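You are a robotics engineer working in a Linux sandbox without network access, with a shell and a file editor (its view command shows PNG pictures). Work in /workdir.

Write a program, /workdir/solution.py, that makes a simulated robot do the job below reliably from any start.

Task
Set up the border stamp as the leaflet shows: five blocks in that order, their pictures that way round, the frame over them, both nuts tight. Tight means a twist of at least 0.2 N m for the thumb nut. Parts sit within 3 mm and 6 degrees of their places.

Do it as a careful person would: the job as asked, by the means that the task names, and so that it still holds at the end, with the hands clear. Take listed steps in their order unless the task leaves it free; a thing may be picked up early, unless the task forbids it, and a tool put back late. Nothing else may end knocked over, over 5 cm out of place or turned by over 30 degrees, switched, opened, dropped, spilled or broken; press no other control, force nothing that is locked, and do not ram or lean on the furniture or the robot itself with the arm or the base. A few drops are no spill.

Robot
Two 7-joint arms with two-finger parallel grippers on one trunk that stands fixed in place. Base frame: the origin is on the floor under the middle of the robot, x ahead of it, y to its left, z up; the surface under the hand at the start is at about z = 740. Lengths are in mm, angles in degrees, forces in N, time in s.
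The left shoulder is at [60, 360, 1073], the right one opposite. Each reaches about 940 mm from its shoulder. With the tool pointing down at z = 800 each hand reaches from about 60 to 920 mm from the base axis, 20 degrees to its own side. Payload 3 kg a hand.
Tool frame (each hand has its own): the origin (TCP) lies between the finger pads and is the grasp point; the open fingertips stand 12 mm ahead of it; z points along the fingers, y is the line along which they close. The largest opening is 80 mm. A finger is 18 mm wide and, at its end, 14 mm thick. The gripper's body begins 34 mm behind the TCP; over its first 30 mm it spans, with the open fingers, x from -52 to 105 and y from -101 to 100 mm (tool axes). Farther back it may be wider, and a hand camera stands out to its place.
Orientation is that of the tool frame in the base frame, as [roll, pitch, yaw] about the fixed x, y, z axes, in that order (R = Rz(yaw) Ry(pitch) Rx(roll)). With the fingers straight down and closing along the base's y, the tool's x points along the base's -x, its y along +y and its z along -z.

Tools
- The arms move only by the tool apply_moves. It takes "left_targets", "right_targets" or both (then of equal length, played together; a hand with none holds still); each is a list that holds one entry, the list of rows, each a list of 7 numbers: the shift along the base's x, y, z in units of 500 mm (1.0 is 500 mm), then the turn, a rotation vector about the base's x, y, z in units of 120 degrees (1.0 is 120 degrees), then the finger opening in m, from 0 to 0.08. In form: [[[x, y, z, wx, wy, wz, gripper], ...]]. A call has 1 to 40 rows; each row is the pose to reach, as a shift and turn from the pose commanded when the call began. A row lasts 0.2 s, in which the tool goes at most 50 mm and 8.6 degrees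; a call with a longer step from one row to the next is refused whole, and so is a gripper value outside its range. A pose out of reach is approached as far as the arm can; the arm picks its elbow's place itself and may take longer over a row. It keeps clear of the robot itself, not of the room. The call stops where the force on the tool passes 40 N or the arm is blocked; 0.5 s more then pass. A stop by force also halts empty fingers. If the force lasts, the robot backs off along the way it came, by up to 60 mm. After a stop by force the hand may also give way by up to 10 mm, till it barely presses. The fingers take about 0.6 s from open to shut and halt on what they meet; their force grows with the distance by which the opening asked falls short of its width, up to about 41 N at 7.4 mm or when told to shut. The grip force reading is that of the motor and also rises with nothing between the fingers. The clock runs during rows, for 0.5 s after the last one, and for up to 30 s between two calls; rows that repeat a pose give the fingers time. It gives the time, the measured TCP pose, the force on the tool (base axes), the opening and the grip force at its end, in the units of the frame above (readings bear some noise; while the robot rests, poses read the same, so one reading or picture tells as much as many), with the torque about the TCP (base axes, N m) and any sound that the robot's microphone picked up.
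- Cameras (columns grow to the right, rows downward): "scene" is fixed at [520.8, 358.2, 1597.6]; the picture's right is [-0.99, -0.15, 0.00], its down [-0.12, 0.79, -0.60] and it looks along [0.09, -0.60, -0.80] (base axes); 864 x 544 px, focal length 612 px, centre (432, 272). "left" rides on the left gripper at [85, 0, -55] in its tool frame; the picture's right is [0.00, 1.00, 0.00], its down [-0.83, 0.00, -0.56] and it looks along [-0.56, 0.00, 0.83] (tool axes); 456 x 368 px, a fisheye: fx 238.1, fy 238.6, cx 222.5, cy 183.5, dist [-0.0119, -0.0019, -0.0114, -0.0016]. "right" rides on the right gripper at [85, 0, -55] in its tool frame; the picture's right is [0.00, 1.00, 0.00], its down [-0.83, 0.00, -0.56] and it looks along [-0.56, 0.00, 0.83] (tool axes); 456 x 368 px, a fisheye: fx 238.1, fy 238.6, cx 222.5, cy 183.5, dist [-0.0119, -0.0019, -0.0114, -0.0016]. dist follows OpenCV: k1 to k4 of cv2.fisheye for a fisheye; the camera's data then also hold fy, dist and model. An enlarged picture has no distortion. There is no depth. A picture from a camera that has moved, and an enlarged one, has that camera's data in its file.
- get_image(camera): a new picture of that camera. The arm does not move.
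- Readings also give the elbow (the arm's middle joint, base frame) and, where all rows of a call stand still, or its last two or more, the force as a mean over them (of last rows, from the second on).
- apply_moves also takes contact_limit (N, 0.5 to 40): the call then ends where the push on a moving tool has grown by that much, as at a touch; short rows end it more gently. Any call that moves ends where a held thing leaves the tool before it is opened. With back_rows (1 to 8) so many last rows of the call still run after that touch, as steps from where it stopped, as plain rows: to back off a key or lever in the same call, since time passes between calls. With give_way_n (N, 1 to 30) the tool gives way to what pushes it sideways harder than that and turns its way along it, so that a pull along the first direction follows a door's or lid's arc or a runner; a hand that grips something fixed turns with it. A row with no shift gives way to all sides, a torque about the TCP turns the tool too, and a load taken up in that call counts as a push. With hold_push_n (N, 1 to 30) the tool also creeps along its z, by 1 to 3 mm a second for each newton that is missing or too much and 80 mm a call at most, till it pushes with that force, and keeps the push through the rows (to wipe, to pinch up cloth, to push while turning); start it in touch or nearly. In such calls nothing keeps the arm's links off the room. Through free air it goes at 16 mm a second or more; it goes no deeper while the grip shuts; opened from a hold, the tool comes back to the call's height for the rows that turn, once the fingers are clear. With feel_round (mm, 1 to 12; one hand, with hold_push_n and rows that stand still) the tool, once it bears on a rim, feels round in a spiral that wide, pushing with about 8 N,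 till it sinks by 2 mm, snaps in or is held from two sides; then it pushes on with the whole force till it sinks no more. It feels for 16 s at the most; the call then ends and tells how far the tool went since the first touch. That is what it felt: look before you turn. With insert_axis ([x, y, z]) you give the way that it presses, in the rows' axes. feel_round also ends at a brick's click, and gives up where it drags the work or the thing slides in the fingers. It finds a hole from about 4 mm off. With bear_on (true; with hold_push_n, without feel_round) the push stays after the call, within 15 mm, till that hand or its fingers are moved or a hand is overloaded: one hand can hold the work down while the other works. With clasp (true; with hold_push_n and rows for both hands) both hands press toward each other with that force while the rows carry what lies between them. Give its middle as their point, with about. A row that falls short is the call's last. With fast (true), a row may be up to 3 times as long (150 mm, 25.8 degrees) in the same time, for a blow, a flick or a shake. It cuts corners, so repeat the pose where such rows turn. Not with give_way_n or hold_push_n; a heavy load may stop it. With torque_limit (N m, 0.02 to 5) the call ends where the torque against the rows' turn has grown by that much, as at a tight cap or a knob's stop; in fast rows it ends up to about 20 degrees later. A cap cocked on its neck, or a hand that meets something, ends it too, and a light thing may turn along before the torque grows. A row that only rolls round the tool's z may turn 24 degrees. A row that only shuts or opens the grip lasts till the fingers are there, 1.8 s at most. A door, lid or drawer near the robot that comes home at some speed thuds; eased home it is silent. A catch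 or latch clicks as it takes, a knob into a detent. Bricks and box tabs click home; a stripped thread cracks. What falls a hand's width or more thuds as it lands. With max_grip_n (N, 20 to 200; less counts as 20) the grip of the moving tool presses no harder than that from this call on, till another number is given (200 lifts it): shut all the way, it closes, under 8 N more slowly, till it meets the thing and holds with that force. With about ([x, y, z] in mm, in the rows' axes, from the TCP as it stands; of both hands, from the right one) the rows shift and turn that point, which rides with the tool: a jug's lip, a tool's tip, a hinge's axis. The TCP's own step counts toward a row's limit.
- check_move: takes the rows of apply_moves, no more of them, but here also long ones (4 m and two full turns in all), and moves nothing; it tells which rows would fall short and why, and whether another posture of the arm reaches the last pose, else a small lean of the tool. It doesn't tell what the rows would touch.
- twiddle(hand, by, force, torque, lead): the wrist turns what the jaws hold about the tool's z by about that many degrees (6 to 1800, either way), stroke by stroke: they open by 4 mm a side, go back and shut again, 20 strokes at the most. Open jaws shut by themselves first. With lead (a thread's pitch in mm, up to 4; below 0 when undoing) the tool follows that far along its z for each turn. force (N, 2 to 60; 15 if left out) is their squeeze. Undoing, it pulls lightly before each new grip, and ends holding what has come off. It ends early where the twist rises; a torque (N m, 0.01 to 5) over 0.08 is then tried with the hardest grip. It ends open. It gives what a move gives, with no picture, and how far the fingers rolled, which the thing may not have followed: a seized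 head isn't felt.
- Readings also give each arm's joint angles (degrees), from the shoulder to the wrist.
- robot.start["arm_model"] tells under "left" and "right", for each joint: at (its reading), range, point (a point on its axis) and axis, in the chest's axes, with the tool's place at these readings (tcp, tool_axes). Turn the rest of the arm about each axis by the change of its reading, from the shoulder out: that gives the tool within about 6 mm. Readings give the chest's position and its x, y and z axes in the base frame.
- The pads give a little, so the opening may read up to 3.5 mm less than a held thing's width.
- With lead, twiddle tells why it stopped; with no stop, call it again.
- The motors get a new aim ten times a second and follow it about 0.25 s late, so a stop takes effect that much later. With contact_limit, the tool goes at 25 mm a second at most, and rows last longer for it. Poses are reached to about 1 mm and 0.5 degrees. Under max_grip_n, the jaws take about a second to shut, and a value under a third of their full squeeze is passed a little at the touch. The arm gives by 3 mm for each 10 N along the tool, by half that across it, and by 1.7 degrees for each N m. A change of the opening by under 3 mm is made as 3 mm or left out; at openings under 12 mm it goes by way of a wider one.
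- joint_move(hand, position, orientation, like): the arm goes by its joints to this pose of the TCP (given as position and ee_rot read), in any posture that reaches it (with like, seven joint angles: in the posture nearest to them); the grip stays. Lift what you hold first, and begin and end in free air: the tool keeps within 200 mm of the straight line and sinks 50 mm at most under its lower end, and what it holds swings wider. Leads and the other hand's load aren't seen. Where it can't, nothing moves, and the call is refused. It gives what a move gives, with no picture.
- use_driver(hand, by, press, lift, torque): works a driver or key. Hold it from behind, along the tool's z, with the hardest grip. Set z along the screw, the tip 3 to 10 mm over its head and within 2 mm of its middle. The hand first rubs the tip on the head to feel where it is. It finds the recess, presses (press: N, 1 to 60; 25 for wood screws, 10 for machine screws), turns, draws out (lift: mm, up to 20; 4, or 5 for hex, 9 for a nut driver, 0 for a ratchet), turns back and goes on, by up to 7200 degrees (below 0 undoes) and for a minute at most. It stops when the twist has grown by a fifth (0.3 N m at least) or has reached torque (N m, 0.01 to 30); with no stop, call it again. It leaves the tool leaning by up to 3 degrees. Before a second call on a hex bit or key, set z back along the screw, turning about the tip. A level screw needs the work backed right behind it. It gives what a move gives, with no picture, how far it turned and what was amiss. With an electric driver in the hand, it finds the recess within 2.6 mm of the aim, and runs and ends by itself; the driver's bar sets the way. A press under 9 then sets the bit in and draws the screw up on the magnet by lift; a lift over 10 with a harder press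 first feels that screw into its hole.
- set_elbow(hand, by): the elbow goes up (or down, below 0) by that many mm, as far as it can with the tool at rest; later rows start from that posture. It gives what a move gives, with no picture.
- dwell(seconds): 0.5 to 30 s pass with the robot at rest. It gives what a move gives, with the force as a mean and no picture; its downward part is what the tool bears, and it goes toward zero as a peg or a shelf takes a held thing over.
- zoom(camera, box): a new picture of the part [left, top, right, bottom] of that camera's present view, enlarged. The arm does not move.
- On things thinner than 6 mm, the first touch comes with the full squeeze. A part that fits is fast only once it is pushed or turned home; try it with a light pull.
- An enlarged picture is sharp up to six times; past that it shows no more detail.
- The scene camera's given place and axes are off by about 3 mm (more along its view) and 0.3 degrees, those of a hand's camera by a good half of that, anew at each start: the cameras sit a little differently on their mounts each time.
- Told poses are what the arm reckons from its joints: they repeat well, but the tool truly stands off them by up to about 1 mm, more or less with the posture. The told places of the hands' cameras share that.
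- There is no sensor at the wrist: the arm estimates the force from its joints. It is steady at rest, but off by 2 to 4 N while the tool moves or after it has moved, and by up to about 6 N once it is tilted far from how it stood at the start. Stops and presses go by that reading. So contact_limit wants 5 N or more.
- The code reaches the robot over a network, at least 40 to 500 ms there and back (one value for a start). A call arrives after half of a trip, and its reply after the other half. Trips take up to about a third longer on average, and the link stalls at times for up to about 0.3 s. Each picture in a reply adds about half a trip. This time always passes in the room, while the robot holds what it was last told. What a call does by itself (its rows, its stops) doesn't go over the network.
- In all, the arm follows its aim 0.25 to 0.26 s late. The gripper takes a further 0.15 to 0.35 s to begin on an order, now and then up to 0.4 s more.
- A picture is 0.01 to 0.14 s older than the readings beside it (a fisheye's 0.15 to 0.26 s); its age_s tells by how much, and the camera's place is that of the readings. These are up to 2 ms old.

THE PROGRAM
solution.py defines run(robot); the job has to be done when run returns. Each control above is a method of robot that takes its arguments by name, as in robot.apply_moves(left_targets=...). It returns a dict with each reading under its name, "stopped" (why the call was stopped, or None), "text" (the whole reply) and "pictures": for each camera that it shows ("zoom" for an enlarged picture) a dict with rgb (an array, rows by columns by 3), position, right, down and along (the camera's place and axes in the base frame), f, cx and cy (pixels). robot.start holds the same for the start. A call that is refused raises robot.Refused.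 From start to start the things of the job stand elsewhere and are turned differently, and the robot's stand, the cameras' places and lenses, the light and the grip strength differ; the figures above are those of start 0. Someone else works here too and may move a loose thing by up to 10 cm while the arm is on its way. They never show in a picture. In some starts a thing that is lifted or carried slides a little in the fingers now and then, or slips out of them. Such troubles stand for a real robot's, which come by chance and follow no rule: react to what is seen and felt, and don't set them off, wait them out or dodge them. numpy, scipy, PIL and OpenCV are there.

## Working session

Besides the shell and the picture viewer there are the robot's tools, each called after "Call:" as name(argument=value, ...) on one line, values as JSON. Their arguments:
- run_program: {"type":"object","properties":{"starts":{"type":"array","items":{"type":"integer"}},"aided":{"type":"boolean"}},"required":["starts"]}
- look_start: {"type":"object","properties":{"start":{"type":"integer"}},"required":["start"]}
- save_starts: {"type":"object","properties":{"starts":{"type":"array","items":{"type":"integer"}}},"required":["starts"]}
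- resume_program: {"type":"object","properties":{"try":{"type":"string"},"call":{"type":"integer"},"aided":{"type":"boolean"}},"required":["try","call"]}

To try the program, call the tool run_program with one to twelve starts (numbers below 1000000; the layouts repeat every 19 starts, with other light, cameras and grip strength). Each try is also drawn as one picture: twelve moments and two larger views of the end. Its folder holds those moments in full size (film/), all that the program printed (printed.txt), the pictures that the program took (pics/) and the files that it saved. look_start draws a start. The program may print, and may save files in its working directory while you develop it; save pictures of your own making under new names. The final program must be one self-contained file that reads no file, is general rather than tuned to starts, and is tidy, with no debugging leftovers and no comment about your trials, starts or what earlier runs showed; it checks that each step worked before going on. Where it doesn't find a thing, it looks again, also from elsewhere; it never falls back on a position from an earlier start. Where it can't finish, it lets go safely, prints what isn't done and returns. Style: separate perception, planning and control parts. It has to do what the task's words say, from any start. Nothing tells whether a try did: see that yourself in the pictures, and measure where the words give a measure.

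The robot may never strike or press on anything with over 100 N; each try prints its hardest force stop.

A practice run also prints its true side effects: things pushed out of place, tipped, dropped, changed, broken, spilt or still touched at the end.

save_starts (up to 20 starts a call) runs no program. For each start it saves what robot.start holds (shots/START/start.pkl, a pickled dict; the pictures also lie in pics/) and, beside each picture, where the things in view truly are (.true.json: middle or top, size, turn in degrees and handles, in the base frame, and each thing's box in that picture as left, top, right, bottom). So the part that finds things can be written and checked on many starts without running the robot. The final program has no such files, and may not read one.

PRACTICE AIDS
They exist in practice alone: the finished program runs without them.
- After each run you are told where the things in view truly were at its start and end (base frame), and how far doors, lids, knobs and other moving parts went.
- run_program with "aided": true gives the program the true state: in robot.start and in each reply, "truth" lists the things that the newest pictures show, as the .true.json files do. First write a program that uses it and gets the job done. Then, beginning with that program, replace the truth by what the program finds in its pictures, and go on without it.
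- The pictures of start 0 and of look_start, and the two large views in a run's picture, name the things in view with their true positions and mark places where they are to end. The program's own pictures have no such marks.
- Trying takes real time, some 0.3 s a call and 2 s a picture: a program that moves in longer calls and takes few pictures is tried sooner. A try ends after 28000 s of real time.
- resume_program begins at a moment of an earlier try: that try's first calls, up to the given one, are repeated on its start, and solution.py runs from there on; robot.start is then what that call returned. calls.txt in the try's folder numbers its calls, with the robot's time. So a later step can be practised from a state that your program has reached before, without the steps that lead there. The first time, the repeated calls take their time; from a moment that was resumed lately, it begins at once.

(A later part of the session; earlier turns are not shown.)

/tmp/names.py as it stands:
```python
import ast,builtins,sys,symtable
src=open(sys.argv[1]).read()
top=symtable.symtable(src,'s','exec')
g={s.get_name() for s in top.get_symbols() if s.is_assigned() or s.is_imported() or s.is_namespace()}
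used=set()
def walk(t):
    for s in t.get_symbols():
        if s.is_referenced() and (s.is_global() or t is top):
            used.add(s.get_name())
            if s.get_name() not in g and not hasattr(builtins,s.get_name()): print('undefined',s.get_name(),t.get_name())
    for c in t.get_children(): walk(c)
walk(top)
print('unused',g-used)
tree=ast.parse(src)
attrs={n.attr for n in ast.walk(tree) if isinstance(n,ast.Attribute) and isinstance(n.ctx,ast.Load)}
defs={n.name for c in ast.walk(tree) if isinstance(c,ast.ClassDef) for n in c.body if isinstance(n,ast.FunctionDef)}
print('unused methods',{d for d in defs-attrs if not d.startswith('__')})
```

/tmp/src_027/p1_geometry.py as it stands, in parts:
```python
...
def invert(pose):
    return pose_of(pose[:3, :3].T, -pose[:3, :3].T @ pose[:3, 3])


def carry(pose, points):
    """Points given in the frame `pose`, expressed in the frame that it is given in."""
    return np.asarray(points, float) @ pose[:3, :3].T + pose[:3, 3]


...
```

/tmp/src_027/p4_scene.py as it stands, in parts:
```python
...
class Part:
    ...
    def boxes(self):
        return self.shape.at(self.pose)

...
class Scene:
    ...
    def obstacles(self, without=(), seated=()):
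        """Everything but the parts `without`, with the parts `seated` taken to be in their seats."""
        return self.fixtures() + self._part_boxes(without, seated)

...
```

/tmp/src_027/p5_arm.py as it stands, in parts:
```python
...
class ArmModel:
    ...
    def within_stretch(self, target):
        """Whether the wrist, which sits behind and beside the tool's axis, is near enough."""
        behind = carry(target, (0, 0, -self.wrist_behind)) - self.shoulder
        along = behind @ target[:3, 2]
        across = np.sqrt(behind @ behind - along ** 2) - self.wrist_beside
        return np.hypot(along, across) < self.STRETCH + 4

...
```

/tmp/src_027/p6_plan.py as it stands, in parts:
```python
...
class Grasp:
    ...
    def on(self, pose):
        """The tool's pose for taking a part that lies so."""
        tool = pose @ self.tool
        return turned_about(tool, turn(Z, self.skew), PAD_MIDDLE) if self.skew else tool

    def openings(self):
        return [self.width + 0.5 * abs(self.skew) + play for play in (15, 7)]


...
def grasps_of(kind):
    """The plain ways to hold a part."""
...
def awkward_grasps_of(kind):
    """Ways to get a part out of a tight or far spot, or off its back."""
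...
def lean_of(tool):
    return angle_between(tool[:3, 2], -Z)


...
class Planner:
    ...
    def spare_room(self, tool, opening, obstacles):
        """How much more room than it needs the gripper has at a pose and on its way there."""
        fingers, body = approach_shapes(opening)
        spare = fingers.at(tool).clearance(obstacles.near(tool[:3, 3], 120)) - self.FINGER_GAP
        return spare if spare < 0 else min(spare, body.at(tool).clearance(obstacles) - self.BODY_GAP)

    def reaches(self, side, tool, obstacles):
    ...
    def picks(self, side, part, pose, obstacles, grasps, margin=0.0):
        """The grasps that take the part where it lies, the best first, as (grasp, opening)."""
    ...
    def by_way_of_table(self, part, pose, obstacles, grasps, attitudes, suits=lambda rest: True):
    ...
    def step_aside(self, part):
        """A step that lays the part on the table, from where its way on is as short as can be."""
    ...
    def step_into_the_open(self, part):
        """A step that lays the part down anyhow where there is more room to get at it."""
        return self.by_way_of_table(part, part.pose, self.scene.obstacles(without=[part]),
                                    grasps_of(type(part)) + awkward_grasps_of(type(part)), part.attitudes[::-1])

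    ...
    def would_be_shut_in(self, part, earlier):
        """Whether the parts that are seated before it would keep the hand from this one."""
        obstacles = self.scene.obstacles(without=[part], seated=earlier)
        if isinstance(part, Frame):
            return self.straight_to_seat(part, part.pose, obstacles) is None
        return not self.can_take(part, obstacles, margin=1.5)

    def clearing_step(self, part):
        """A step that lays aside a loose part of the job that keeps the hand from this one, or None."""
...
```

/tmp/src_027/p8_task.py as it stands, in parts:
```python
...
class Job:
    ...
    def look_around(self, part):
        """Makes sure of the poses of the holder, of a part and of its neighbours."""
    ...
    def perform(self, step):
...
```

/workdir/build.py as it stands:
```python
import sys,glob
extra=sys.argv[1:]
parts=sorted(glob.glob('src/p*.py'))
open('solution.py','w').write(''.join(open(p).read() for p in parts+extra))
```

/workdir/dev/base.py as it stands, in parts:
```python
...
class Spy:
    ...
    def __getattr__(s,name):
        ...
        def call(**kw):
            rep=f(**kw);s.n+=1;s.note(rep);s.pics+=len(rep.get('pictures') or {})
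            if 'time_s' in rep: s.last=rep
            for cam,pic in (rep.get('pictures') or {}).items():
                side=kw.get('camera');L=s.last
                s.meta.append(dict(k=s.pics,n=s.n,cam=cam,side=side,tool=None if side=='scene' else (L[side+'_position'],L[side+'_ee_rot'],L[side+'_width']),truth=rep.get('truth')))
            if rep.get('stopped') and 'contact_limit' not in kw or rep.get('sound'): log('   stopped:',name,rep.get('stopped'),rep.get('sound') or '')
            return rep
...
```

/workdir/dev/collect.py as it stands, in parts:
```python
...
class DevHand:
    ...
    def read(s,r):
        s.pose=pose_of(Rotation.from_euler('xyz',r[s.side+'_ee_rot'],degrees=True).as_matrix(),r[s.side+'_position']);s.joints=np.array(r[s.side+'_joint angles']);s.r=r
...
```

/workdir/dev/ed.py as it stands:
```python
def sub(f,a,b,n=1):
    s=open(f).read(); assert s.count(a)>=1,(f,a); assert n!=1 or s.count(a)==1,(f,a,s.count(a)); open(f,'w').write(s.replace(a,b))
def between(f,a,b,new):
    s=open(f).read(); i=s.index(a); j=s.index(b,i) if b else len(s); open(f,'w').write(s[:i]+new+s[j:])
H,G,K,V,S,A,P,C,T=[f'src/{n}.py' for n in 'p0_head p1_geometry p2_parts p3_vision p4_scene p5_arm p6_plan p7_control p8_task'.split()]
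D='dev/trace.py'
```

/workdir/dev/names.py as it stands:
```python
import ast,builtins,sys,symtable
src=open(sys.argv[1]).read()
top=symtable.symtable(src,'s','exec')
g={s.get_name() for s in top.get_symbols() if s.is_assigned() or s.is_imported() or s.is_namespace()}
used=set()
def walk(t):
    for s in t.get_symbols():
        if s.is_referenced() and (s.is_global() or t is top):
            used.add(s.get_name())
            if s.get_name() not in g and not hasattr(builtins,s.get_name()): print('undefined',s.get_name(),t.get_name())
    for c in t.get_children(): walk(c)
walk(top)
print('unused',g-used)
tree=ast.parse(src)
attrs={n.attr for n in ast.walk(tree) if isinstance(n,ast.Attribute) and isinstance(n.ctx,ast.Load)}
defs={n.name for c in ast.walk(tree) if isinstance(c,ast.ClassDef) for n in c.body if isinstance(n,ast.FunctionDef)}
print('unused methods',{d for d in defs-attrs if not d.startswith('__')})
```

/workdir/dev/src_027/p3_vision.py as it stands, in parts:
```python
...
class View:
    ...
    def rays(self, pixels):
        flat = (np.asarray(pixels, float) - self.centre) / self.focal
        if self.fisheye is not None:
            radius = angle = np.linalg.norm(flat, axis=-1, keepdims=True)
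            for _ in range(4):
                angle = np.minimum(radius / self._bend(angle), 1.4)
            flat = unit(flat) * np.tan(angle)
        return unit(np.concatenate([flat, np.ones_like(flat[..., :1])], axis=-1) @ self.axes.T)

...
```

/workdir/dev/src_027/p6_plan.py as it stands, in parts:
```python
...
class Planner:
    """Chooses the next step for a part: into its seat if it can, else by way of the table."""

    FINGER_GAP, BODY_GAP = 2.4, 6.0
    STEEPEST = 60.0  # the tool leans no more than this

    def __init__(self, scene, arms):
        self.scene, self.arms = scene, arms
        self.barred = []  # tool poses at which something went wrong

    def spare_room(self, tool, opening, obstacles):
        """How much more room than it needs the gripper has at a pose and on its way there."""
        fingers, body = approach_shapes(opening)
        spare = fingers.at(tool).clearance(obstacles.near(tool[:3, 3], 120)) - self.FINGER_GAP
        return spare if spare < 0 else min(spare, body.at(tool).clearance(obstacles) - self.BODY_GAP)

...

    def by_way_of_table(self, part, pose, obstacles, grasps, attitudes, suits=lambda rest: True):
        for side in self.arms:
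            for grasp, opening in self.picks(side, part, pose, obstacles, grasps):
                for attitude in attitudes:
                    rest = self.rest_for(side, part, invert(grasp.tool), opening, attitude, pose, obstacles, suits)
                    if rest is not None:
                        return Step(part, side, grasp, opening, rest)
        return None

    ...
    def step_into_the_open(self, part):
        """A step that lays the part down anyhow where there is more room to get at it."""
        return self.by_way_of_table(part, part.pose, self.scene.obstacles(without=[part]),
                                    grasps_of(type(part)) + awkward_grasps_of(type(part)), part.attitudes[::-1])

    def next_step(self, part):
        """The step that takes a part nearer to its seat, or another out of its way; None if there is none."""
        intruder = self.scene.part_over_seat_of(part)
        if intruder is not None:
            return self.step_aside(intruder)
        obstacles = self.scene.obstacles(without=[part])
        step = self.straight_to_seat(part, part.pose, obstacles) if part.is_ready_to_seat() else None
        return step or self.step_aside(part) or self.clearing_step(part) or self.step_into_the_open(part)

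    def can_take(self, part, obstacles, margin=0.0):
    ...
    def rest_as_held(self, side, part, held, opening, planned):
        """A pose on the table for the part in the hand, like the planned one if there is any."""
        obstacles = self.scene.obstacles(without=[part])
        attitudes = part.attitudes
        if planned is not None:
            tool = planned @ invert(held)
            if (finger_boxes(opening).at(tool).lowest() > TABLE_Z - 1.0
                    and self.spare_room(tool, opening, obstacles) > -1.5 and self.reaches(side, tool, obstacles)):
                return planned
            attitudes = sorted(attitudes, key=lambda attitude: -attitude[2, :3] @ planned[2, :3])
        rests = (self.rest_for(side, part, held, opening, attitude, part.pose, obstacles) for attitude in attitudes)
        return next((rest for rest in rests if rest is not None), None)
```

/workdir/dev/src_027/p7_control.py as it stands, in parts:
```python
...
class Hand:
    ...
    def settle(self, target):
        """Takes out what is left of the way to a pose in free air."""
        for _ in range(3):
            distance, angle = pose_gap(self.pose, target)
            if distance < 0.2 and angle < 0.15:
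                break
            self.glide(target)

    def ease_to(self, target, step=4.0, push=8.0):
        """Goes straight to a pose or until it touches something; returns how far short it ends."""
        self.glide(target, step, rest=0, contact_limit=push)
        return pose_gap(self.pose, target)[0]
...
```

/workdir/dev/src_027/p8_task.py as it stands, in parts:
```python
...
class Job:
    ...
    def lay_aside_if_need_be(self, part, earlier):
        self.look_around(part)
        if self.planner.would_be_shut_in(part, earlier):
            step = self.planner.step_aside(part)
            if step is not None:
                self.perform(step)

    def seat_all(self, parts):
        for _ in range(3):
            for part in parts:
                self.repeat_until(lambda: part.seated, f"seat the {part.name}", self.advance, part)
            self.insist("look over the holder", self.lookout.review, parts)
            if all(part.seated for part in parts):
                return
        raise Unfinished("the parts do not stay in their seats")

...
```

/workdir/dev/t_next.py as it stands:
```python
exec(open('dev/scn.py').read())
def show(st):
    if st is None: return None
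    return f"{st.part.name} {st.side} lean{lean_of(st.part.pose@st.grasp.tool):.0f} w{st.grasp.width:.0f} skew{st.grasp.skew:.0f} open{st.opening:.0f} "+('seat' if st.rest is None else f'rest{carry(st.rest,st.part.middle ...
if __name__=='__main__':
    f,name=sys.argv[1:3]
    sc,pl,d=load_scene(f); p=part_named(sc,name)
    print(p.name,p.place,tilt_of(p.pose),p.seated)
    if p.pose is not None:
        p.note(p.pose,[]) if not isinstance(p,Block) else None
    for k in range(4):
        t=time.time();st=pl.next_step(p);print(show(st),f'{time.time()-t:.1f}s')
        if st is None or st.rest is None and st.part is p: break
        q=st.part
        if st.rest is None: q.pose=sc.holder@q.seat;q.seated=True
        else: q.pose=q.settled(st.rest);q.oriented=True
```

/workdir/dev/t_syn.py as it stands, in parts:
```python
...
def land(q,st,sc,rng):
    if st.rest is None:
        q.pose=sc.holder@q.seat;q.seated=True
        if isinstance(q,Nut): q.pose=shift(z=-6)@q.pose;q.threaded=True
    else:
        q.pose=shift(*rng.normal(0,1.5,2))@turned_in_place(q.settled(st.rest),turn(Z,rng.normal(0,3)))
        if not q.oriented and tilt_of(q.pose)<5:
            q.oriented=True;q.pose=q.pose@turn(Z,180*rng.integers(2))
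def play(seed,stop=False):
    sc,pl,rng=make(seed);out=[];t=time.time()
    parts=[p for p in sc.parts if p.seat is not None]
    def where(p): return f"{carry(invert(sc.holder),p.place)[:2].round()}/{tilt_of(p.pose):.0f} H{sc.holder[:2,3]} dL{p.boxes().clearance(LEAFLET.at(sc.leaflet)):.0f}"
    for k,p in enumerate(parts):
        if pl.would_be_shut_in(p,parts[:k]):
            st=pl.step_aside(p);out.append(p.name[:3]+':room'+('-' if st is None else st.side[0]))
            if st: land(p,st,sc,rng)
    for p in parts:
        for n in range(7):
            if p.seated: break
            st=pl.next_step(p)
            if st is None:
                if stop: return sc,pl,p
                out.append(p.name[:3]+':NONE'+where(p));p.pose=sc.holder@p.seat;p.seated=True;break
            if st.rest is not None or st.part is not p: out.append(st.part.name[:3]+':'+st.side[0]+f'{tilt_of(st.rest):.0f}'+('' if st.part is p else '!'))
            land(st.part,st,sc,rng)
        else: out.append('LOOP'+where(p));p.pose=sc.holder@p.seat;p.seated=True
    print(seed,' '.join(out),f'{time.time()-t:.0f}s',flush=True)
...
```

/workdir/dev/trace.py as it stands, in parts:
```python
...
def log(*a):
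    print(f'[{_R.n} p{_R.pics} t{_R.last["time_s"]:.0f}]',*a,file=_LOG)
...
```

```bash
cd /workdir && cat > /tmp/t5.py <<'EOF'
exec(open('dev/t_syn.py').read())
for seed in map(int,sys.argv[1:]):
    sc,pl,p=play(seed,True);H=invert(sc.holder)
    print(seed,p.name,p.place,'axis',p.pose[:3,2],'x',p.pose[:3,0],'foot',carry(H,p.pose[:3,3]))
    print([(q.name[:3],carry(H,q.place).round()[:2].tolist()) for q in sc.parts if q is not p and np.linalg.norm(q.place-p.place)<150])
    ob=sc.obstacles(without=[p])
    for side in pl.arms:
      for nm,G in(('plain',grasps_of(type(p))),('awk',awkward_grasps_of(type(p)))):
        c=[0,0,0,0];best=(-99,)
        for g in G:
            _,cl,pt=p.pose[2,:3]@g.tool[:3,:3]
            if not(np.degrees(np.arccos(np.clip(-pt,-1,1)))<60 and abs(cl)<.5): continue
            c[0]+=1;T=g.on(p.pose)
            if not pl.arms[side].within_stretch(T): continue
            c[1]+=1;sp=pl.spare_room(T,g.openings()[1],ob+p.boxes() if g.skew else ob)
            if pl.reaches(side,T,ob): c[2]+=1;best=max(best,(round(sp,1),round(lean_of(T)),g.width,g.skew))
        print(side,nm,c,best)
EOF
python3 /tmp/t5.py 84 64
```

```text
84 yellow block [845.41  48.41 750.61] axis [ 0.82 -0.58 -0.03] x [-0.03  0.02 -1.  ] foot [-258.36  131.9   -41.53]
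[('blu', [-198.0, 111.0]), ('red', [-219.0, 40.0])]
right plain [112, 0, 0, 0] (-99,)
right awk [1170, 34, 0, 0] (-99,)
left plain [112, 22, 5, 0] (-2.1, 28, 20.0, 0.0)
left awk [1170, 260, 84, 0] (-0.9, 18, 28.0, 12)
64 red block [ 848.28 -210.54  752.47] axis [ 0.69  0.71 -0.14] x [ 0.71 -0.7   0.  ] foot [-25.04 137.09 -37.68]
[('lef', [-86.0, 106.0])]
right plain [112, 30, 15, 0] (-5.6, 12, 20.0, 0.0)
right awk [1170, 402, 236, 0] (-0.2, 31, 39.199999999999996, 24)
left plain [112, 0, 0, 0] (-99,)
left awk [1170, 0, 0, 0] (-99,)
```

```bash
cd /workdir && python3 - <<'EOF'
exec(open('dev/ed.py').read())
sub(P,'''    FINGER_GAP, BODY_GAP = 2.4, 6.0
''','''    FINGER_GAP, BODY_GAP = 2.4, 6.0
    LEEWAY = 1.5     # the gaps may be this much less where nothing else will do
''')
sub(P,"        return spare if spare < 0 else min(spare,","        return spare if spare < -self.LEEWAY else min(spare,")
sub(P,'''grasps, attitudes, suits=lambda rest: True):
        for side in self.arms:
            for grasp, opening in self.picks(side, part, pose, obstacles, grasps):
''','''grasps, attitudes, suits=lambda rest: True, margin=0.0):
        for side in self.arms:
            for grasp, opening in self.picks(side, part, pose, obstacles, grasps, margin):
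''')
between(P,'''        return self.by_way_of_table(part, part.pose, self.scene.obstacles(without=[part]),
''','''    def next_step''','''        obstacles, grasps = self.scene.obstacles(without=[part]), grasps_of(type(part)) + awkward_grasps_of(type(part))
        steps = (self.by_way_of_table(part, part.pose, obstacles, grasps, part.attitudes[::-1], margin=margin)
                 for margin in (0.0, -self.LEEWAY))
        return next(filter(None, steps), None)

    def freeing_step(self, part):
        """A step that takes the part, or another that is in its way, to a better place; None if there is none."""
        return self.step_aside(part) or self.clearing_step(part) or self.step_into_the_open(part)

''')
sub(P,"        return step or self.step_aside(part) or self.clearing_step(part) or self.step_into_the_open(part)\n","        return step or self.freeing_step(part)\n")
sub(P,"self.spare_room(tool, opening, obstacles) > -1.5 and self.reaches(side, tool, obstacles)):","self.spare_room(tool, opening, obstacles) > -self.LEEWAY\n                    and self.reaches(side, tool, obstacles)):")
between(T,'''        self.look_around(part)
        if self.planner.would_be_shut_in(part, earlier):''','''    def seat_all''','''        for _ in range(3):
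            self.look_around(part)
            step = self.planner.freeing_step(part) if self.planner.would_be_shut_in(part, earlier) else None
            if step is not None:
                self.perform(step)
            if step is None or step.part is part:
                return

''')
sub(T,'''        for _ in range(4):
            try:
                return action(*arguments)''','''        for _ in range(self.ATTEMPTS // 2):
            try:
                return action(*arguments)''')
for f in('dev/t_syn.py',):
    sub(f,'''        if pl.would_be_shut_in(p,parts[:k]):
            st=pl.step_aside(p);out.append(p.name[:3]+':room'+('-' if st is None else st.side[0]))
            if st: land(p,st,sc,rng)
''','''        for _ in range(3):
            if not pl.would_be_shut_in(p,parts[:k]): break
            st=pl.freeing_step(p);out.append(p.name[:3]+':room'+('-' if st is None else st.side[0]+('' if st.part is p else '!'+st.part.name[:3])))
            if st: land(st.part,st,sc,rng)
            if st is None or st.part is p: break
''')
sub('dev/base.py',"            if rep.get('stopped') and","            for line in rep.get('text','').split('\\n'):\n                if any(w in line for w in('thud','crack','click','sound','heard')): log('   SOUND',line[:120])\n            if rep.get('stopped') and")
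EOF
(OMP_NUM_THREADS=1 timeout 560 python3 dev/t_syn.py 60 220 > /tmp/a.txt 2>&1 &  OMP_NUM_THREADS=1 timeout 560 python3 dev/t_syn.py 220 380 > /tmp/b.txt 2>&1; wait); cat /tmp/a.txt /tmp/b.txt | wc -l; cat /tmp/a.txt /tmp/b.txt | grep 'NONE\|LOOP\|Err\|line\|^64 \|^84 \|room-'; cat /tmp/a.txt /tmp/b.txt | grep -c '!'
```

```text
320
64 red:room- fra:roomr red:NONE[-38. 150.]/98 H[ 698. -249.] dL2 4s
84 yel:rooml fra:roomr yel:r20 blu:r0 red:r0 3s
342 fra:roomr rig:room- ora:r0 yel:l0 blu:r20 red:r0 rig:r0 5s
3
```

```bash
cd /workdir && python3 build.py && awk 'length>120{print FILENAME":"FNR": "length}' src/*.py; python3 dev/names.py solution.py; python3 build.py dev/base.py dev/trace.py
```

```text
unused {'run'}
unused methods set()
```

Call:
run_program(starts=[39,42,44,45,46,48,50,52,53,54,55,56], aided=true)

```text
start 39: the program ran to its end; ended at 958 s after 457 calls; force stops 0; side effects: none; picture: runs/028_start39/film.png
truly, at the start (base frame, mm): orange carrot block middle [837.0, -269.0, 760.0], turned -80.0 degrees; yellow flower block middle [752.0, 126.0, 767.0], turned 140.0 degrees; pink rabbit block middle [779.0, -362.0, 767.0], turned -46.0 degrees; blue egg block middle [791.0, -160.0, 767.0], turned -170.0 degrees; red heart block middle [806.0, 105.0, 767.0], turned 153.0 degrees; clamp frame middle [616.0, -149.0, 759.0], turned -90.0 degrees; thumb nut middle [642.0, 101.0, 754.0], turned 1.0 degrees; thumb nut middle [572.0, -422.0, 751.0], turned 164.0 degrees; green star block middle [703.0, -329.0, 767.0], turned -90.0 degrees; stamp holder middle [698.0, -149.0, 779.0], turned -90.0 degrees; stamp kit board middle [698.0, -149.0, 763.0], turned -90.0 degrees
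truly, at the end (base frame, mm): orange carrot block middle [698.0, -97.0, 805.0], turned -90.0 degrees; yellow flower block middle [698.0, -123.0, 805.0], turned 90.0 degrees; pink rabbit block middle [698.0, -149.0, 805.0], turned -90.0 degrees; blue egg block middle [698.0, -175.0, 805.0], turned -90.0 degrees; red heart block middle [697.0, -201.0, 805.0], turned -90.0 degrees; clamp frame middle [698.0, -149.0, 795.0], turned -90.0 degrees; thumb nut middle [698.0, -49.0, 805.0], turned 63.0 degrees; thumb nut middle [698.0, -249.0, 805.0], turned 121.0 degrees; green star block middle [703.0, -329.0, 767.0], turned -90.0 degrees
The stamp is set up and both nuts are tight.

start 42: the program ran to its end; ended at 1080 s after 523 calls; force stops 0; side effects: none; picture: runs/028_start42/film.png
truly, at the start (base frame, mm): orange carrot block middle [712.0, -325.0, 767.0], turned 47.0 degrees; yellow flower block middle [715.0, 120.0, 767.0], turned -44.0 degrees; pink rabbit block middle [544.0, -439.0, 767.0], turned -117.0 degrees; blue egg block middle [746.0, -87.0, 767.0], turned 88.0 degrees; red heart block middle [809.0, -148.0, 751.0], turned 151.0 degrees; clamp frame middle [566.0, -199.0, 759.0], turned -90.0 degrees; thumb nut middle [578.0, 8.0, 754.0], turned -111.0 degrees; thumb nut middle [597.0, -442.0, 754.0], turned 159.0 degrees; stamp holder middle [648.0, -199.0, 779.0], turned -90.0 degrees; stamp kit board middle [648.0, -199.0, 763.0], turned -90.0 degrees; stamp leaflet middle [931.0, -180.0, 873.0], turned -85.0 degrees; green star block middle [653.0, -379.0, 767.0], turned -90.0 degrees
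truly, at the end (base frame, mm): orange carrot block middle [648.0, -148.0, 805.0], turned -90.0 degrees; yellow flower block middle [648.0, -174.0, 805.0], turned -90.0 degrees; pink rabbit block middle [648.0, -200.0, 805.0], turned -90.0 degrees; blue egg block middle [648.0, -226.0, 805.0], turned -90.0 degrees; red heart block middle [648.0, -252.0, 805.0], turned -90.0 degrees; clamp frame middle [648.0, -201.0, 795.0], turned 90.0 degrees; thumb nut middle [649.0, -100.0, 805.0], turned -61.0 degrees; thumb nut middle [648.0, -300.0, 805.0], turned -146.0 degrees; green star block middle [653.0, -379.0, 767.0], turned -90.0 degrees; stamp holder middle [648.0, -200.0, 779.0], turned -90.0 degrees
Trying again, as the red block cannot be made out in the fingers.
Trying again, as the red block lies otherwise than it did.
The stamp is set up and both nuts are tight.

start 44: the program ran to its end; ended at 879 s after 417 calls; force stops 0; side effects: none; picture: runs/028_start44/film.png
truly, at the start (base frame, mm): orange carrot block middle [785.0, -435.0, 767.0], turned 71.0 degrees; yellow flower block middle [791.0, -110.0, 767.0], turned 171.0 degrees; pink rabbit block middle [712.0, -430.0, 767.0], turned 18.0 degrees; blue egg block middle [729.0, 57.0, 767.0], turned -131.0 degrees; red heart block middle [772.0, -14.0, 767.0], turned 82.0 degrees; clamp frame middle [616.0, -199.0, 759.0], turned -90.0 degrees; thumb nut middle [597.0, -16.0, 754.0], turned -38.0 degrees; thumb nut middle [652.0, -515.0, 754.0], turned 169.0 degrees; stamp holder middle [698.0, -199.0, 779.0], turned -90.0 degrees; stamp kit board middle [698.0, -199.0, 763.0], turned -90.0 degrees; green star block middle [703.0, -379.0, 767.0], turned -90.0 degrees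; stamp leaflet middle [999.0, -94.0, 873.0], turned -89.0 degrees
truly, at the end (base frame, mm): orange carrot block middle [699.0, -148.0, 805.0], turned -90.0 degrees; yellow flower block middle [699.0, -173.0, 805.0], turned 90.0 degrees; pink rabbit block middle [699.0, -199.0, 805.0], turned -90.0 degrees; blue egg block middle [700.0, -225.0, 805.0], turned -90.0 degrees; red heart block middle [699.0, -251.0, 805.0], turned -90.0 degrees; clamp frame middle [699.0, -199.0, 795.0], turned 90.0 degrees; thumb nut middle [699.0, -99.0, 805.0], turned 31.0 degrees; thumb nut middle [699.0, -299.0, 805.0], turned -141.0 degrees; green star block middle [703.0, -379.0, 767.0], turned -90.0 degrees
Trying again, as the pink block lies otherwise than it did.
Trying again, as the pink block lies otherwise than it did.
Trying again, as the pink block lies otherwise than it did.
Trying again, as the pink block lies otherwise than it did.
Trying again, as the pink block lies otherwise than it did.
Trying again, as the pink block lies otherwise than it did.
The stamp is set up and both nuts are tight.

start 45: the program ran to its end; ended at 900 s after 434 calls; force stops 0; side effects: none; picture: runs/028_start45/film.png
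truly, at the start (base frame, mm): orange carrot block middle [739.0, -386.0, 767.0], turned 150.0 degrees; yellow flower block middle [630.0, 42.0, 767.0], turned 160.0 degrees; pink rabbit block middle [586.0, -405.0, 767.0], turned 23.0 degrees; blue egg block middle [787.0, -57.0, 760.0], turned 156.0 degrees; red heart block middle [681.0, 201.0, 763.0], turned 154.0 degrees; clamp frame middle [566.0, -149.0, 759.0], turned -90.0 degrees; thumb nut middle [555.0, 145.0, 754.0], turned 157.0 degrees; thumb nut middle [704.0, -306.0, 754.0], turned 133.0 degrees; green star block middle [653.0, -329.0, 767.0], turned -90.0 degrees; stamp holder middle [648.0, -149.0, 779.0], turned -90.0 degrees; stamp kit board middle [648.0, -149.0, 763.0], turned -90.0 degrees
truly, at the end (base frame, mm): orange carrot block middle [648.0, -98.0, 805.0], turned -90.0 degrees; yellow flower block middle [648.0, -124.0, 805.0], turned 90.0 degrees; pink rabbit block middle [648.0, -149.0, 805.0], turned -90.0 degrees; blue egg block middle [648.0, -175.0, 805.0], turned -90.0 degrees; red heart block middle [648.0, -201.0, 805.0], turned -90.0 degrees; clamp frame middle [647.0, -149.0, 795.0], turned -90.0 degrees; thumb nut middle [647.0, -50.0, 805.0], turned -142.0 degrees; thumb nut middle [648.0, -250.0, 805.0], turned 43.0 degrees; green star block middle [653.0, -329.0, 767.0], turned -90.0 degrees
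Trying again, as the frame has slipped out of the fingers.
Trying again, as the frame has slipped out of the fingers.
Trying again, as the hand cannot get at the frame.
The stamp is set up and both nuts are tight.

start 46: the program ran to its end; ended at 832 s after 390 calls; force stops 0; side effects: none; picture: runs/028_start46/film.png
truly, at the start (base frame, mm): orange carrot block middle [734.0, -272.0, 767.0], turned -164.0 degrees; yellow flower block middle [658.0, 53.0, 767.0], turned -29.0 degrees; pink rabbit block middle [611.0, -384.0, 767.0], turned -46.0 degrees; blue egg block middle [788.0, -131.0, 760.0], turned 77.0 degrees; red heart block middle [668.0, 146.0, 767.0], turned 22.0 degrees; clamp frame middle [566.0, -149.0, 759.0], turned -90.0 degrees; thumb nut middle [577.0, 147.0, 754.0], turned 81.0 degrees; thumb nut middle [715.0, -356.0, 754.0], turned -56.0 degrees; green star block middle [653.0, -329.0, 767.0], turned -90.0 degrees; stamp holder middle [648.0, -149.0, 779.0], turned -90.0 degrees; stamp kit board middle [648.0, -149.0, 763.0], turned -90.0 degrees
truly, at the end (base frame, mm): orange carrot block middle [648.0, -98.0, 805.0], turned -90.0 degrees; yellow flower block middle [648.0, -123.0, 805.0], turned -90.0 degrees; pink rabbit block middle [648.0, -149.0, 805.0], turned -90.0 degrees; blue egg block middle [648.0, -176.0, 805.0], turned -90.0 degrees; red heart block middle [648.0, -201.0, 805.0], turned -90.0 degrees; clamp frame middle [648.0, -150.0, 795.0], turned -90.0 degrees; thumb nut middle [648.0, -49.0, 805.0], turned 118.0 degrees; thumb nut middle [647.0, -249.0, 805.0], turned -4.0 degrees; green star block middle [653.0, -329.0, 767.0], turned -90.0 degrees
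The stamp is set up and both nuts are tight.

start 48: the program ran to its end; ended at 1181 s after 555 calls; force stops 0; side effects: none; picture: runs/028_start48/film.png
truly, at the start (base frame, mm): orange carrot block middle [741.0, -418.0, 767.0], turned -152.0 degrees; yellow flower block middle [798.0, -183.0, 767.0], turned 2.0 degrees; pink rabbit block middle [762.0, -236.0, 767.0], turned 124.0 degrees; blue egg block middle [850.0, 32.0, 751.0], turned 36.0 degrees; red heart block middle [752.0, -178.0, 767.0], turned 56.0 degrees; clamp frame middle [616.0, -149.0, 759.0], turned -90.0 degrees; thumb nut middle [646.0, 130.0, 754.0], turned 47.0 degrees; thumb nut middle [701.0, -488.0, 748.0], turned 0.0 degrees; stamp holder middle [698.0, -149.0, 779.0], turned -90.0 degrees; stamp kit board middle [698.0, -149.0, 763.0], turned -90.0 degrees; green star block middle [703.0, -329.0, 767.0], turned -90.0 degrees
truly, at the end (base frame, mm): orange carrot block middle [699.0, -103.0, 805.0], turned -90.0 degrees; yellow flower block middle [699.0, -128.0, 805.0], turned 90.0 degrees; pink rabbit block middle [699.0, -154.0, 805.0], turned -90.0 degrees; blue egg block middle [699.0, -180.0, 805.0], turned -90.0 degrees; red heart block middle [699.0, -206.0, 805.0], turned -90.0 degrees; clamp frame middle [699.0, -155.0, 795.0], turned -90.0 degrees; thumb nut middle [699.0, -54.0, 805.0], turned 72.0 degrees; thumb nut middle [699.0, -254.0, 805.0], turned -69.0 degrees; green star block middle [704.0, -334.0, 767.0], turned -90.0 degrees
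Trying again, as the blue block cannot be made out in the fingers.
Trying again, as the pink block does not go into its seat.
Trying again, as the blue block lies otherwise than it did.
The stamp is set up and both nuts are tight.

start 50: the program ran to its end; ended at 292 s after 176 calls; force stops 0; side effects: none; picture: runs/028_start50/film.png
truly, at the start (base frame, mm): orange carrot block middle [745.0, -323.0, 767.0], turned 171.0 degrees; yellow flower block middle [785.0, 0.0, 760.0], turned 162.0 degrees; pink rabbit block middle [488.0, -394.0, 752.0], turned 67.0 degrees; blue egg block middle [728.0, -155.0, 767.0], turned -121.0 degrees; red heart block middle [712.0, -40.0, 767.0], turned -136.0 degrees; clamp frame middle [566.0, -249.0, 759.0], turned -90.0 degrees; thumb nut middle [617.0, -56.0, 754.0], turned -142.0 degrees; thumb nut middle [606.0, -402.0, 754.0], turned 171.0 degrees; stamp holder middle [648.0, -249.0, 779.0], turned -90.0 degrees; green star block middle [653.0, -429.0, 767.0], turned -90.0 degrees; stamp kit board middle [648.0, -249.0, 763.0], turned -90.0 degrees; stamp leaflet middle [942.0, -174.0, 873.0], turned -82.0 degrees
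truly, at the end (base frame, mm): orange carrot block middle [648.0, -196.0, 805.0], turned -90.0 degrees; yellow flower block middle [648.0, -223.0, 805.0], turned -90.0 degrees; pink rabbit block middle [485.0, -394.0, 752.0], turned 68.0 degrees; blue egg block middle [728.0, -155.0, 767.0], turned -121.0 degrees; red heart block middle [712.0, -40.0, 767.0], turned -136.0 degrees; clamp frame middle [463.0, -251.0, 747.0], turned -50.0 degrees; thumb nut middle [617.0, -56.0, 754.0], turned -142.0 degrees; thumb nut middle [606.0, -402.0, 754.0], turned 171.0 degrees; green star block middle [653.0, -429.0, 767.0], turned -90.0 degrees; stamp holder middle [648.0, -249.0, 779.0], turned -90.0 degrees; stamp kit board middle [648.0, -249.0, 763.0], turned -90.0 degrees
Trying again, as the arm fell short of its aim.
Trying again, as it found no way there; nothing moved.
Trying again, as it found no way there; nothing moved.
Trying again, as it found no way there; nothing moved.
Trying again, as it found no way there; nothing moved.
Giving up: could not put the pink block down.
Not done: the pink block is not in its place; the blue block is not in its place; the red block is not in its place; the frame is not in its place; the right nut is not in its place; the left nut is not in its place; the right nut is not tight; the left nut is not tight.

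start 52: the program ran to its end; ended at 1004 s after 470 calls; force stops 0; side effects: none; picture: runs/028_start52/film.png
truly, at the start (base frame, mm): orange carrot block middle [618.0, -471.0, 767.0], turned 177.0 degrees; yellow flower block middle [654.0, 198.0, 760.0], turned 99.0 degrees; pink rabbit block middle [643.0, -390.0, 767.0], turned -32.0 degrees; blue egg block middle [740.0, -103.0, 767.0], turned 69.0 degrees; red heart block middle [807.0, 130.0, 752.0], turned 100.0 degrees; clamp frame middle [566.0, -149.0, 759.0], turned -90.0 degrees; thumb nut middle [597.0, 114.0, 754.0], turned 41.0 degrees; thumb nut middle [529.0, -362.0, 754.0], turned 137.0 degrees; green star block middle [653.0, -329.0, 767.0], turned -90.0 degrees; stamp holder middle [648.0, -149.0, 779.0], turned -90.0 degrees; stamp kit board middle [648.0, -149.0, 763.0], turned -90.0 degrees
truly, at the end (base frame, mm): orange carrot block middle [648.0, -98.0, 805.0], turned -90.0 degrees; yellow flower block middle [648.0, -124.0, 805.0], turned 90.0 degrees; pink rabbit block middle [648.0, -150.0, 805.0], turned -90.0 degrees; blue egg block middle [648.0, -176.0, 805.0], turned -90.0 degrees; red heart block middle [648.0, -202.0, 805.0], turned -90.0 degrees; clamp frame middle [648.0, -150.0, 795.0], turned -90.0 degrees; thumb nut middle [648.0, -50.0, 805.0], turned 85.0 degrees; thumb nut middle [648.0, -250.0, 805.0], turned -146.0 degrees; green star block middle [654.0, -329.0, 767.0], turned -90.0 degrees
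The stamp is set up and both nuts are tight.

start 53: the program ran to its end; ended at 1046 s after 510 calls; force stops 0; side effects: none; picture: runs/028_start53/film.png
truly, at the start (base frame, mm): orange carrot block middle [598.0, -414.0, 767.0], turned 178.0 degrees; yellow flower block middle [813.0, -148.0, 752.0], turned -91.0 degrees; pink rabbit block middle [779.0, -458.0, 764.0], turned -46.0 degrees; blue egg block middle [726.0, -63.0, 767.0], turned 161.0 degrees; red heart block middle [657.0, 94.0, 767.0], turned 72.0 degrees; clamp frame middle [566.0, -199.0, 759.0], turned -90.0 degrees; thumb nut middle [616.0, -41.0, 754.0], turned -80.0 degrees; thumb nut middle [706.0, -525.0, 754.0], turned 16.0 degrees; stamp holder middle [648.0, -199.0, 779.0], turned -90.0 degrees; green star block middle [653.0, -379.0, 767.0], turned -90.0 degrees; stamp kit board middle [648.0, -199.0, 763.0], turned -90.0 degrees
truly, at the end (base frame, mm): orange carrot block middle [648.0, -147.0, 805.0], turned -90.0 degrees; yellow flower block middle [648.0, -173.0, 805.0], turned -90.0 degrees; pink rabbit block middle [648.0, -199.0, 805.0], turned -90.0 degrees; blue egg block middle [648.0, -225.0, 805.0], turned -90.0 degrees; red heart block middle [648.0, -251.0, 805.0], turned -90.0 degrees; clamp frame middle [648.0, -198.0, 795.0], turned 90.0 degrees; thumb nut middle [648.0, -99.0, 805.0], turned -158.0 degrees; thumb nut middle [647.0, -299.0, 805.0], turned 56.0 degrees; green star block middle [653.0, -379.0, 767.0], turned -90.0 degrees; stamp holder middle [648.0, -199.0, 779.0], turned -90.0 degrees
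Trying again, as the orange block has slipped out of the fingers.
The stamp is set up and both nuts are tight.

start 54: the program ran to its end; ended at 915 s after 461 calls; force stops 0; side effects: none; picture: runs/028_start54/film.png
truly, at the start (base frame, mm): orange carrot block middle [845.0, -271.0, 761.0], turned -91.0 degrees; yellow flower block middle [691.0, 106.0, 767.0], turned -84.0 degrees; pink rabbit block middle [748.0, -400.0, 767.0], turned -38.0 degrees; blue egg block middle [768.0, 117.0, 767.0], turned 158.0 degrees; red heart block middle [800.0, -99.0, 767.0], turned -16.0 degrees; clamp frame middle [616.0, -199.0, 759.0], turned -90.0 degrees; thumb nut middle [633.0, 10.0, 754.0], turned 71.0 degrees; thumb nut middle [775.0, -310.0, 754.0], turned 119.0 degrees; green star block middle [703.0, -379.0, 767.0], turned -90.0 degrees; stamp holder middle [698.0, -199.0, 779.0], turned -90.0 degrees; stamp kit board middle [698.0, -199.0, 763.0], turned -90.0 degrees
truly, at the end (base frame, mm): orange carrot block middle [698.0, -148.0, 805.0], turned -90.0 degrees; yellow flower block middle [698.0, -173.0, 805.0], turned -90.0 degrees; pink rabbit block middle [698.0, -200.0, 805.0], turned -90.0 degrees; blue egg block middle [698.0, -225.0, 805.0], turned -90.0 degrees; red heart block middle [698.0, -251.0, 805.0], turned -90.0 degrees; clamp frame middle [698.0, -200.0, 795.0], turned 90.0 degrees; thumb nut middle [698.0, -100.0, 805.0], turned 58.0 degrees; thumb nut middle [699.0, -300.0, 805.0], turned 36.0 degrees; green star block middle [703.0, -379.0, 767.0], turned -90.0 degrees
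The stamp is set up and both nuts are tight.

start 55: the program ran to its end; ended at 257 s after 158 calls; force stops 0; side effects: none; picture: runs/028_start55/film.png
truly, at the start (base frame, mm): orange carrot block middle [761.0, -349.0, 767.0], turned -72.0 degrees; yellow flower block middle [850.0, -148.0, 751.0], turned -21.0 degrees; pink rabbit block middle [656.0, -412.0, 767.0], turned -127.0 degrees; blue egg block middle [743.0, 84.0, 767.0], turned 131.0 degrees; red heart block middle [754.0, -110.0, 767.0], turned 14.0 degrees; clamp frame middle [616.0, -149.0, 759.0], turned -90.0 degrees; thumb nut middle [636.0, 57.0, 754.0], turned 29.0 degrees; thumb nut middle [746.0, -255.0, 754.0], turned -179.0 degrees; green star block middle [703.0, -329.0, 767.0], turned -90.0 degrees; stamp holder middle [698.0, -149.0, 779.0], turned -90.0 degrees; stamp kit board middle [698.0, -149.0, 763.0], turned -90.0 degrees
truly, at the end (base frame, mm): orange carrot block middle [956.0, -388.0, 751.0], turned -94.0 degrees; yellow flower block middle [850.0, -148.0, 751.0], turned -21.0 degrees; pink rabbit block middle [656.0, -412.0, 767.0], turned -127.0 degrees; blue egg block middle [743.0, 84.0, 767.0], turned 131.0 degrees; red heart block middle [754.0, -110.0, 767.0], turned 14.0 degrees; clamp frame middle [513.0, -149.0, 743.0], turned -90.0 degrees; thumb nut middle [636.0, 57.0, 754.0], turned 29.0 degrees; thumb nut middle [746.0, -255.0, 754.0], turned -179.0 degrees; green star block middle [703.0, -329.0, 767.0], turned -90.0 degrees
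Trying again, as the orange block is not where it was.
Trying again, as the orange block has slipped out of the fingers.
Trying again, as the hand cannot get at the orange block.
Trying again, as the hand cannot get at the orange block.
Trying again, as the hand cannot get at the orange block.
Trying again, as the hand cannot get at the orange block.
Trying again, as the hand cannot get at the orange block.
Trying again, as the hand cannot get at the orange block.
Trying again, as the hand cannot get at the orange block.
Trying again, as the hand cannot get at the orange block.
Trying again, as the hand cannot get at the orange block.
Trying again, as the hand cannot get at the orange block.
Trying again, as the hand cannot get at the orange block.
Trying again, as the hand cannot get at the orange block.
Giving up: could not seat the orange block.
Not done: the orange block is not in its place; the yellow block is not in its place; the pink block is not in its place; the blue block is not in its place; the red block is not in its place; the frame is not in its place; the left nut is not in its place; the right nut is not in its place; the left nut is not tight; the right nut is not tight.

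start 56: the program ran to its end; ended at 1069 s after 529 calls; force stops 0; side effects: none; picture: runs/028_start56/film.png
truly, at the start (base frame, mm): orange carrot block middle [834.0, -226.0, 763.0], turned -75.0 degrees; yellow flower block middle [836.0, -103.0, 760.0], turned 34.0 degrees; pink rabbit block middle [765.0, -257.0, 767.0], turned 73.0 degrees; blue egg block middle [852.0, 86.0, 751.0], turned -48.0 degrees; red heart block middle [786.0, -146.0, 767.0], turned 84.0 degrees; clamp frame middle [616.0, -149.0, 759.0], turned -90.0 degrees; thumb nut middle [607.0, 7.0, 754.0], turned -123.0 degrees; thumb nut middle [659.0, -372.0, 754.0], turned -103.0 degrees; green star block middle [703.0, -329.0, 767.0], turned -90.0 degrees; stamp holder middle [698.0, -149.0, 779.0], turned -90.0 degrees; stamp kit board middle [698.0, -149.0, 763.0], turned -90.0 degrees
truly, at the end (base frame, mm): orange carrot block middle [699.0, -98.0, 805.0], turned -90.0 degrees; yellow flower block middle [699.0, -123.0, 805.0], turned 90.0 degrees; pink rabbit block middle [699.0, -149.0, 805.0], turned -90.0 degrees; blue egg block middle [699.0, -175.0, 805.0], turned -90.0 degrees; red heart block middle [699.0, -201.0, 805.0], turned -90.0 degrees; clamp frame middle [700.0, -150.0, 795.0], turned -90.0 degrees; thumb nut middle [699.0, -49.0, 805.0], turned -61.0 degrees; thumb nut middle [699.0, -249.0, 805.0], turned -64.0 degrees; green star block middle [704.0, -329.0, 767.0], turned -90.0 degrees
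The stamp is set up and both nuts are tight.
```

```bash
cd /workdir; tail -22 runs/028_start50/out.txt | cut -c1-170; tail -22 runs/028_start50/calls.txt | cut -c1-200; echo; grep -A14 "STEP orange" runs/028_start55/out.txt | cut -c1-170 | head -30
```

```text
[102 p32 t173]  load h1.00 [1.3 0.1] err[-0.5  0.6 -0.1] yaw-0 tilt0/0 w 19.6
[105 p33 t180]  load h0.98 [1.2 0. ] err[ 0.1  0.7 -0.8] yaw0 tilt0/0 w 19.6
[110 p34 t185]  load h1.00 [0.2 0. ] err[-0.3  0.9 -1.2] yaw0 tilt0/1 w 19.6
[111 p35 t185]   _measure_holder 0.90 [ 647.9 -248.   792.8] -89.5 [([648.0, -249.0], -90.0)]
[116 p35 t192]  lowered 5.5
[119 p36 t195]  load h1.00 [0.3 0. ] err[ 0.1  0.9 -0.2] yaw0 tilt0/0 w 19.6
[124 p37 t201]  load h1.00 [0.2 0. ] err[-0.3 -0.  -0.9] yaw0 tilt0/0 w 19.6
[125 p38 t201]   _measure_holder 0.90 [ 648.1 -247.8  792.8] -89.6 [([648.0, -249.0], -90.0)]
[130 p38 t208]  lowered -0.4
[133 p39 t212]  see yellow block 1 r0.85 [ 648. -222.  804.] err[-0.1  1.1 -0.5] yaw0 tilt0/0 
[135 p40 t215]  see frame 1 r1.00 [ 462. -251.  747.] err[-0.7  0.2  0.2] yaw0 tilt3/3 
[135 p40 t215] STEP pink block left lean38 w20 skew0 open35 rest[ 464. -399.  763.] tilt25
[138 p41 t226]   _view_holder 0.69 0.59 0.97 0.97 0.65 [ 648.1 -247.8  792.8] -89.6 [([648.0, -249.0], -90.0)]
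[139 p42 t226]   _view_holder 0.68 0.64 0.96 0.96 0.64 [ 648.1 -247.8  792.8] -89.6 [([648.0, -249.0], -90.0)]
[139 p42 t226] calib left True [ 1.42  0.07 -3.51]
[142 p42 t236] MISHAP the arm fell short of its aim
[142 p42 t236] STEP pink block left lean38 w20 skew0 open35 rest[ 464. -399.  763.] tilt25
[146 p43 t250]  see pink block 1 r0.99 [ 489. -395.  753.] err[ 0.5 -0.7  0.5] yaw0 tilt98/98 unoriented
[153 p43 t261]  picked w 19.4
[154 p44 t261]  load h0.90 [6.4 6. ] err[ 1.4 -1.2 -0.6] yaw1 tilt92/90 w 19.4
[156 p44 t264] MISHAP it found no way there; nothing moved
[172 p44 t292] END real 516s
151 257.3 s apply_moves
152 259.1 s apply_moves
153 261.1 s apply_moves
154 261.2 s zoom
155 263.3 s apply_moves
156 264.1 s apply_moves
157 265.0 s apply_moves
158 265.9 s apply_moves
159 266.7 s apply_moves
160 267.6 s apply_moves
161 268.5 s apply_moves
162 269.3 s apply_moves
163 270.2 s apply_moves
164 271.1 s apply_moves
165 271.9 s apply_moves
166 276.6 s apply_moves
167 278.2 s apply_moves
168 279.9 s apply_moves
169 281.9 s apply_moves
170 284.1 s apply_moves
171 288.8 s apply_moves
172 291.8 s apply_moves

[65 p25 t108] STEP orange block right lean0 w20 skew0 open35 seat
[67 p26 t112]  see orange block 1 r0.00 l- NOT at [ 760. -348.  767.]
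[67 p26 t112] MISHAP the orange block is not where it was
[70 p27 t116]  see orange block 1 r0.00 l- NOT at [ 760. -348.  767.]
[72 p28 t119]  see orange block 1 r0.00 l- NOT at [ 760. -348.  767.]
[76 p30 t123]  see orange block 1 l1.00 [ 738. -443.  767.] err[-1.3  0.2  0.8] yaw-0 tilt0/0 
[76 p30 t123] STEP orange block right lean0 w20 skew0 open35 seat
[78 p31 t128]  see orange block 1 r1.00 [ 739. -443.  767.] err[ 0.1 -0.3  0.3] yaw-0 tilt0/0 
[85 p31 t139]  picked w 19.7
[86 p32 t139]  load h0.93 [1.7 0.3] err[ 0.4  0.4 -1. ] yaw-0 tilt0/0 w 19.7
[87 p32 t142]    stopped: apply_moves stopped in row 8 (right hand): the held thing left the tool; the commanded pose is now the measured one 
[88 p32 t144] MISHAP the orange block has slipped out of the fingers
[90 p33 t146]  see orange block 1 l- NOT at [ 716. -254.  760.]
[92 p34 t149]  see orange block 1 l- NOT at [ 716. -254.  760.]
[99 p37 t162]  see orange block 1 l1.00 [ 956. -386.  751.] err[ 0.3  1.1 -0.2] yaw-9 tilt92/92 unoriented
[101 p38 t166]  see orange block 2 r0.98 [ 956. -386.  751.] err[ 0.1  1.2 -0.1] yaw-7 tilt92/92 unoriented
[101 p38 t166] MISHAP the hand cannot get at the orange block
[104 p39 t170]  see orange block 1 r0.95 [ 956. -387.  751.] err[-0.2  0.7 -0.2] yaw-1 tilt93/92 unoriented
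[106 p40 t174]  see orange block 2 r0.98 [ 956. -386.  751.] err[ 0.1  0.9 -0.3] yaw-7 tilt92/92 unoriented
[106 p40 t174] MISHAP the hand cannot get at the orange block
[109 p41 t178]  see orange block 1 r1.00 [ 956. -386.  751.] err[ 0.2  0.9 -0. ] yaw-9 tilt92/92 unoriented
```

```bash
cd /workdir && grep "pink" runs/028_start44/out.txt | cut -c1-150 | head -30
```

```text
[19 p9 t30] leaflet [904. -96. 743.] -89 [('orange', 0.08), ('yellow', 0.01), ('pink', 0.17), ('blue', 0.07), ('red', 0.34)]
[27 p13 t45]  see pink block 1 l1.00 [ 713. -429.  767.] err[0.9 0.9 0.3] yaw-0 tilt0/0 
[122 p37 t192] STEP pink block right lean20 w20 skew0 open27 seat
[125 p38 t199]  see pink block 1 r1.00 [ 714. -430.  766.] err[ 2.   0.3 -0.2] yaw179 tilt0/0 
[125 p38 t199] MISHAP the pink block lies otherwise than it did
[126 p38 t201] STEP pink block right lean10 w20 skew0 open35 seat
[129 p39 t208]  see pink block 1 r1.00 [ 713. -430.  766.] err[ 0.9 -0.3 -0.6] yaw-1 tilt0/0 
[129 p39 t208] MISHAP the pink block lies otherwise than it did
[130 p39 t210] STEP pink block right lean20 w20 skew0 open27 seat
[133 p40 t217]  see pink block 1 r1.00 [ 713. -429.  766.] err[ 1.2  0.6 -0.4] yaw179 tilt0/0 
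[133 p40 t217] MISHAP the pink block lies otherwise than it did
[134 p40 t219] STEP pink block right lean0 w20 skew0 open27 seat
[137 p41 t226]  see pink block 1 r1.00 [ 713. -430.  766.] err[ 0.7 -0.3 -0.2] yaw-1 tilt0/0 
[137 p41 t226] MISHAP the pink block lies otherwise than it did
[138 p41 t228] STEP pink block right lean20 w20 skew0 open27 seat
[141 p42 t234]  see pink block 1 r1.00 [ 713. -429.  766.] err[ 1.3  0.5 -0.1] yaw180 tilt0/0 
[141 p42 t234] MISHAP the pink block lies otherwise than it did
[142 p42 t236] STEP pink block right lean10 w20 skew0 open35 seat
[145 p43 t244]  see pink block 1 r1.00 [ 713. -430.  766.] err[ 0.8 -0.3 -0. ] yaw-1 tilt0/0 
[145 p43 t244] MISHAP the pink block lies otherwise than it did
[146 p43 t245] STEP pink block right lean20 w20 skew0 open27 seat
[149 p44 t253]  see pink block 1 r1.00 [ 714. -429.  766.] err[ 1.8  0.6 -0.5] yaw-0 tilt0/0 
[174 p49 t286]  see pink block 1 r0.97 [ 700. -198.  804.] err[ 1.6 -0.5 -0.4] yaw0 tilt0/0 
[232 p64 t367]  see pink block 1 r1.00 [ 699. -198.  804.] err[ 0.4 -0.4 -0.5] yaw-0 tilt0/0 
[412 p108 t874]  see pink block 1 r1.00 [ 700. -199.  804.] err[ 1.2 -0.1 -0.5] yaw-0 tilt0/0 
```

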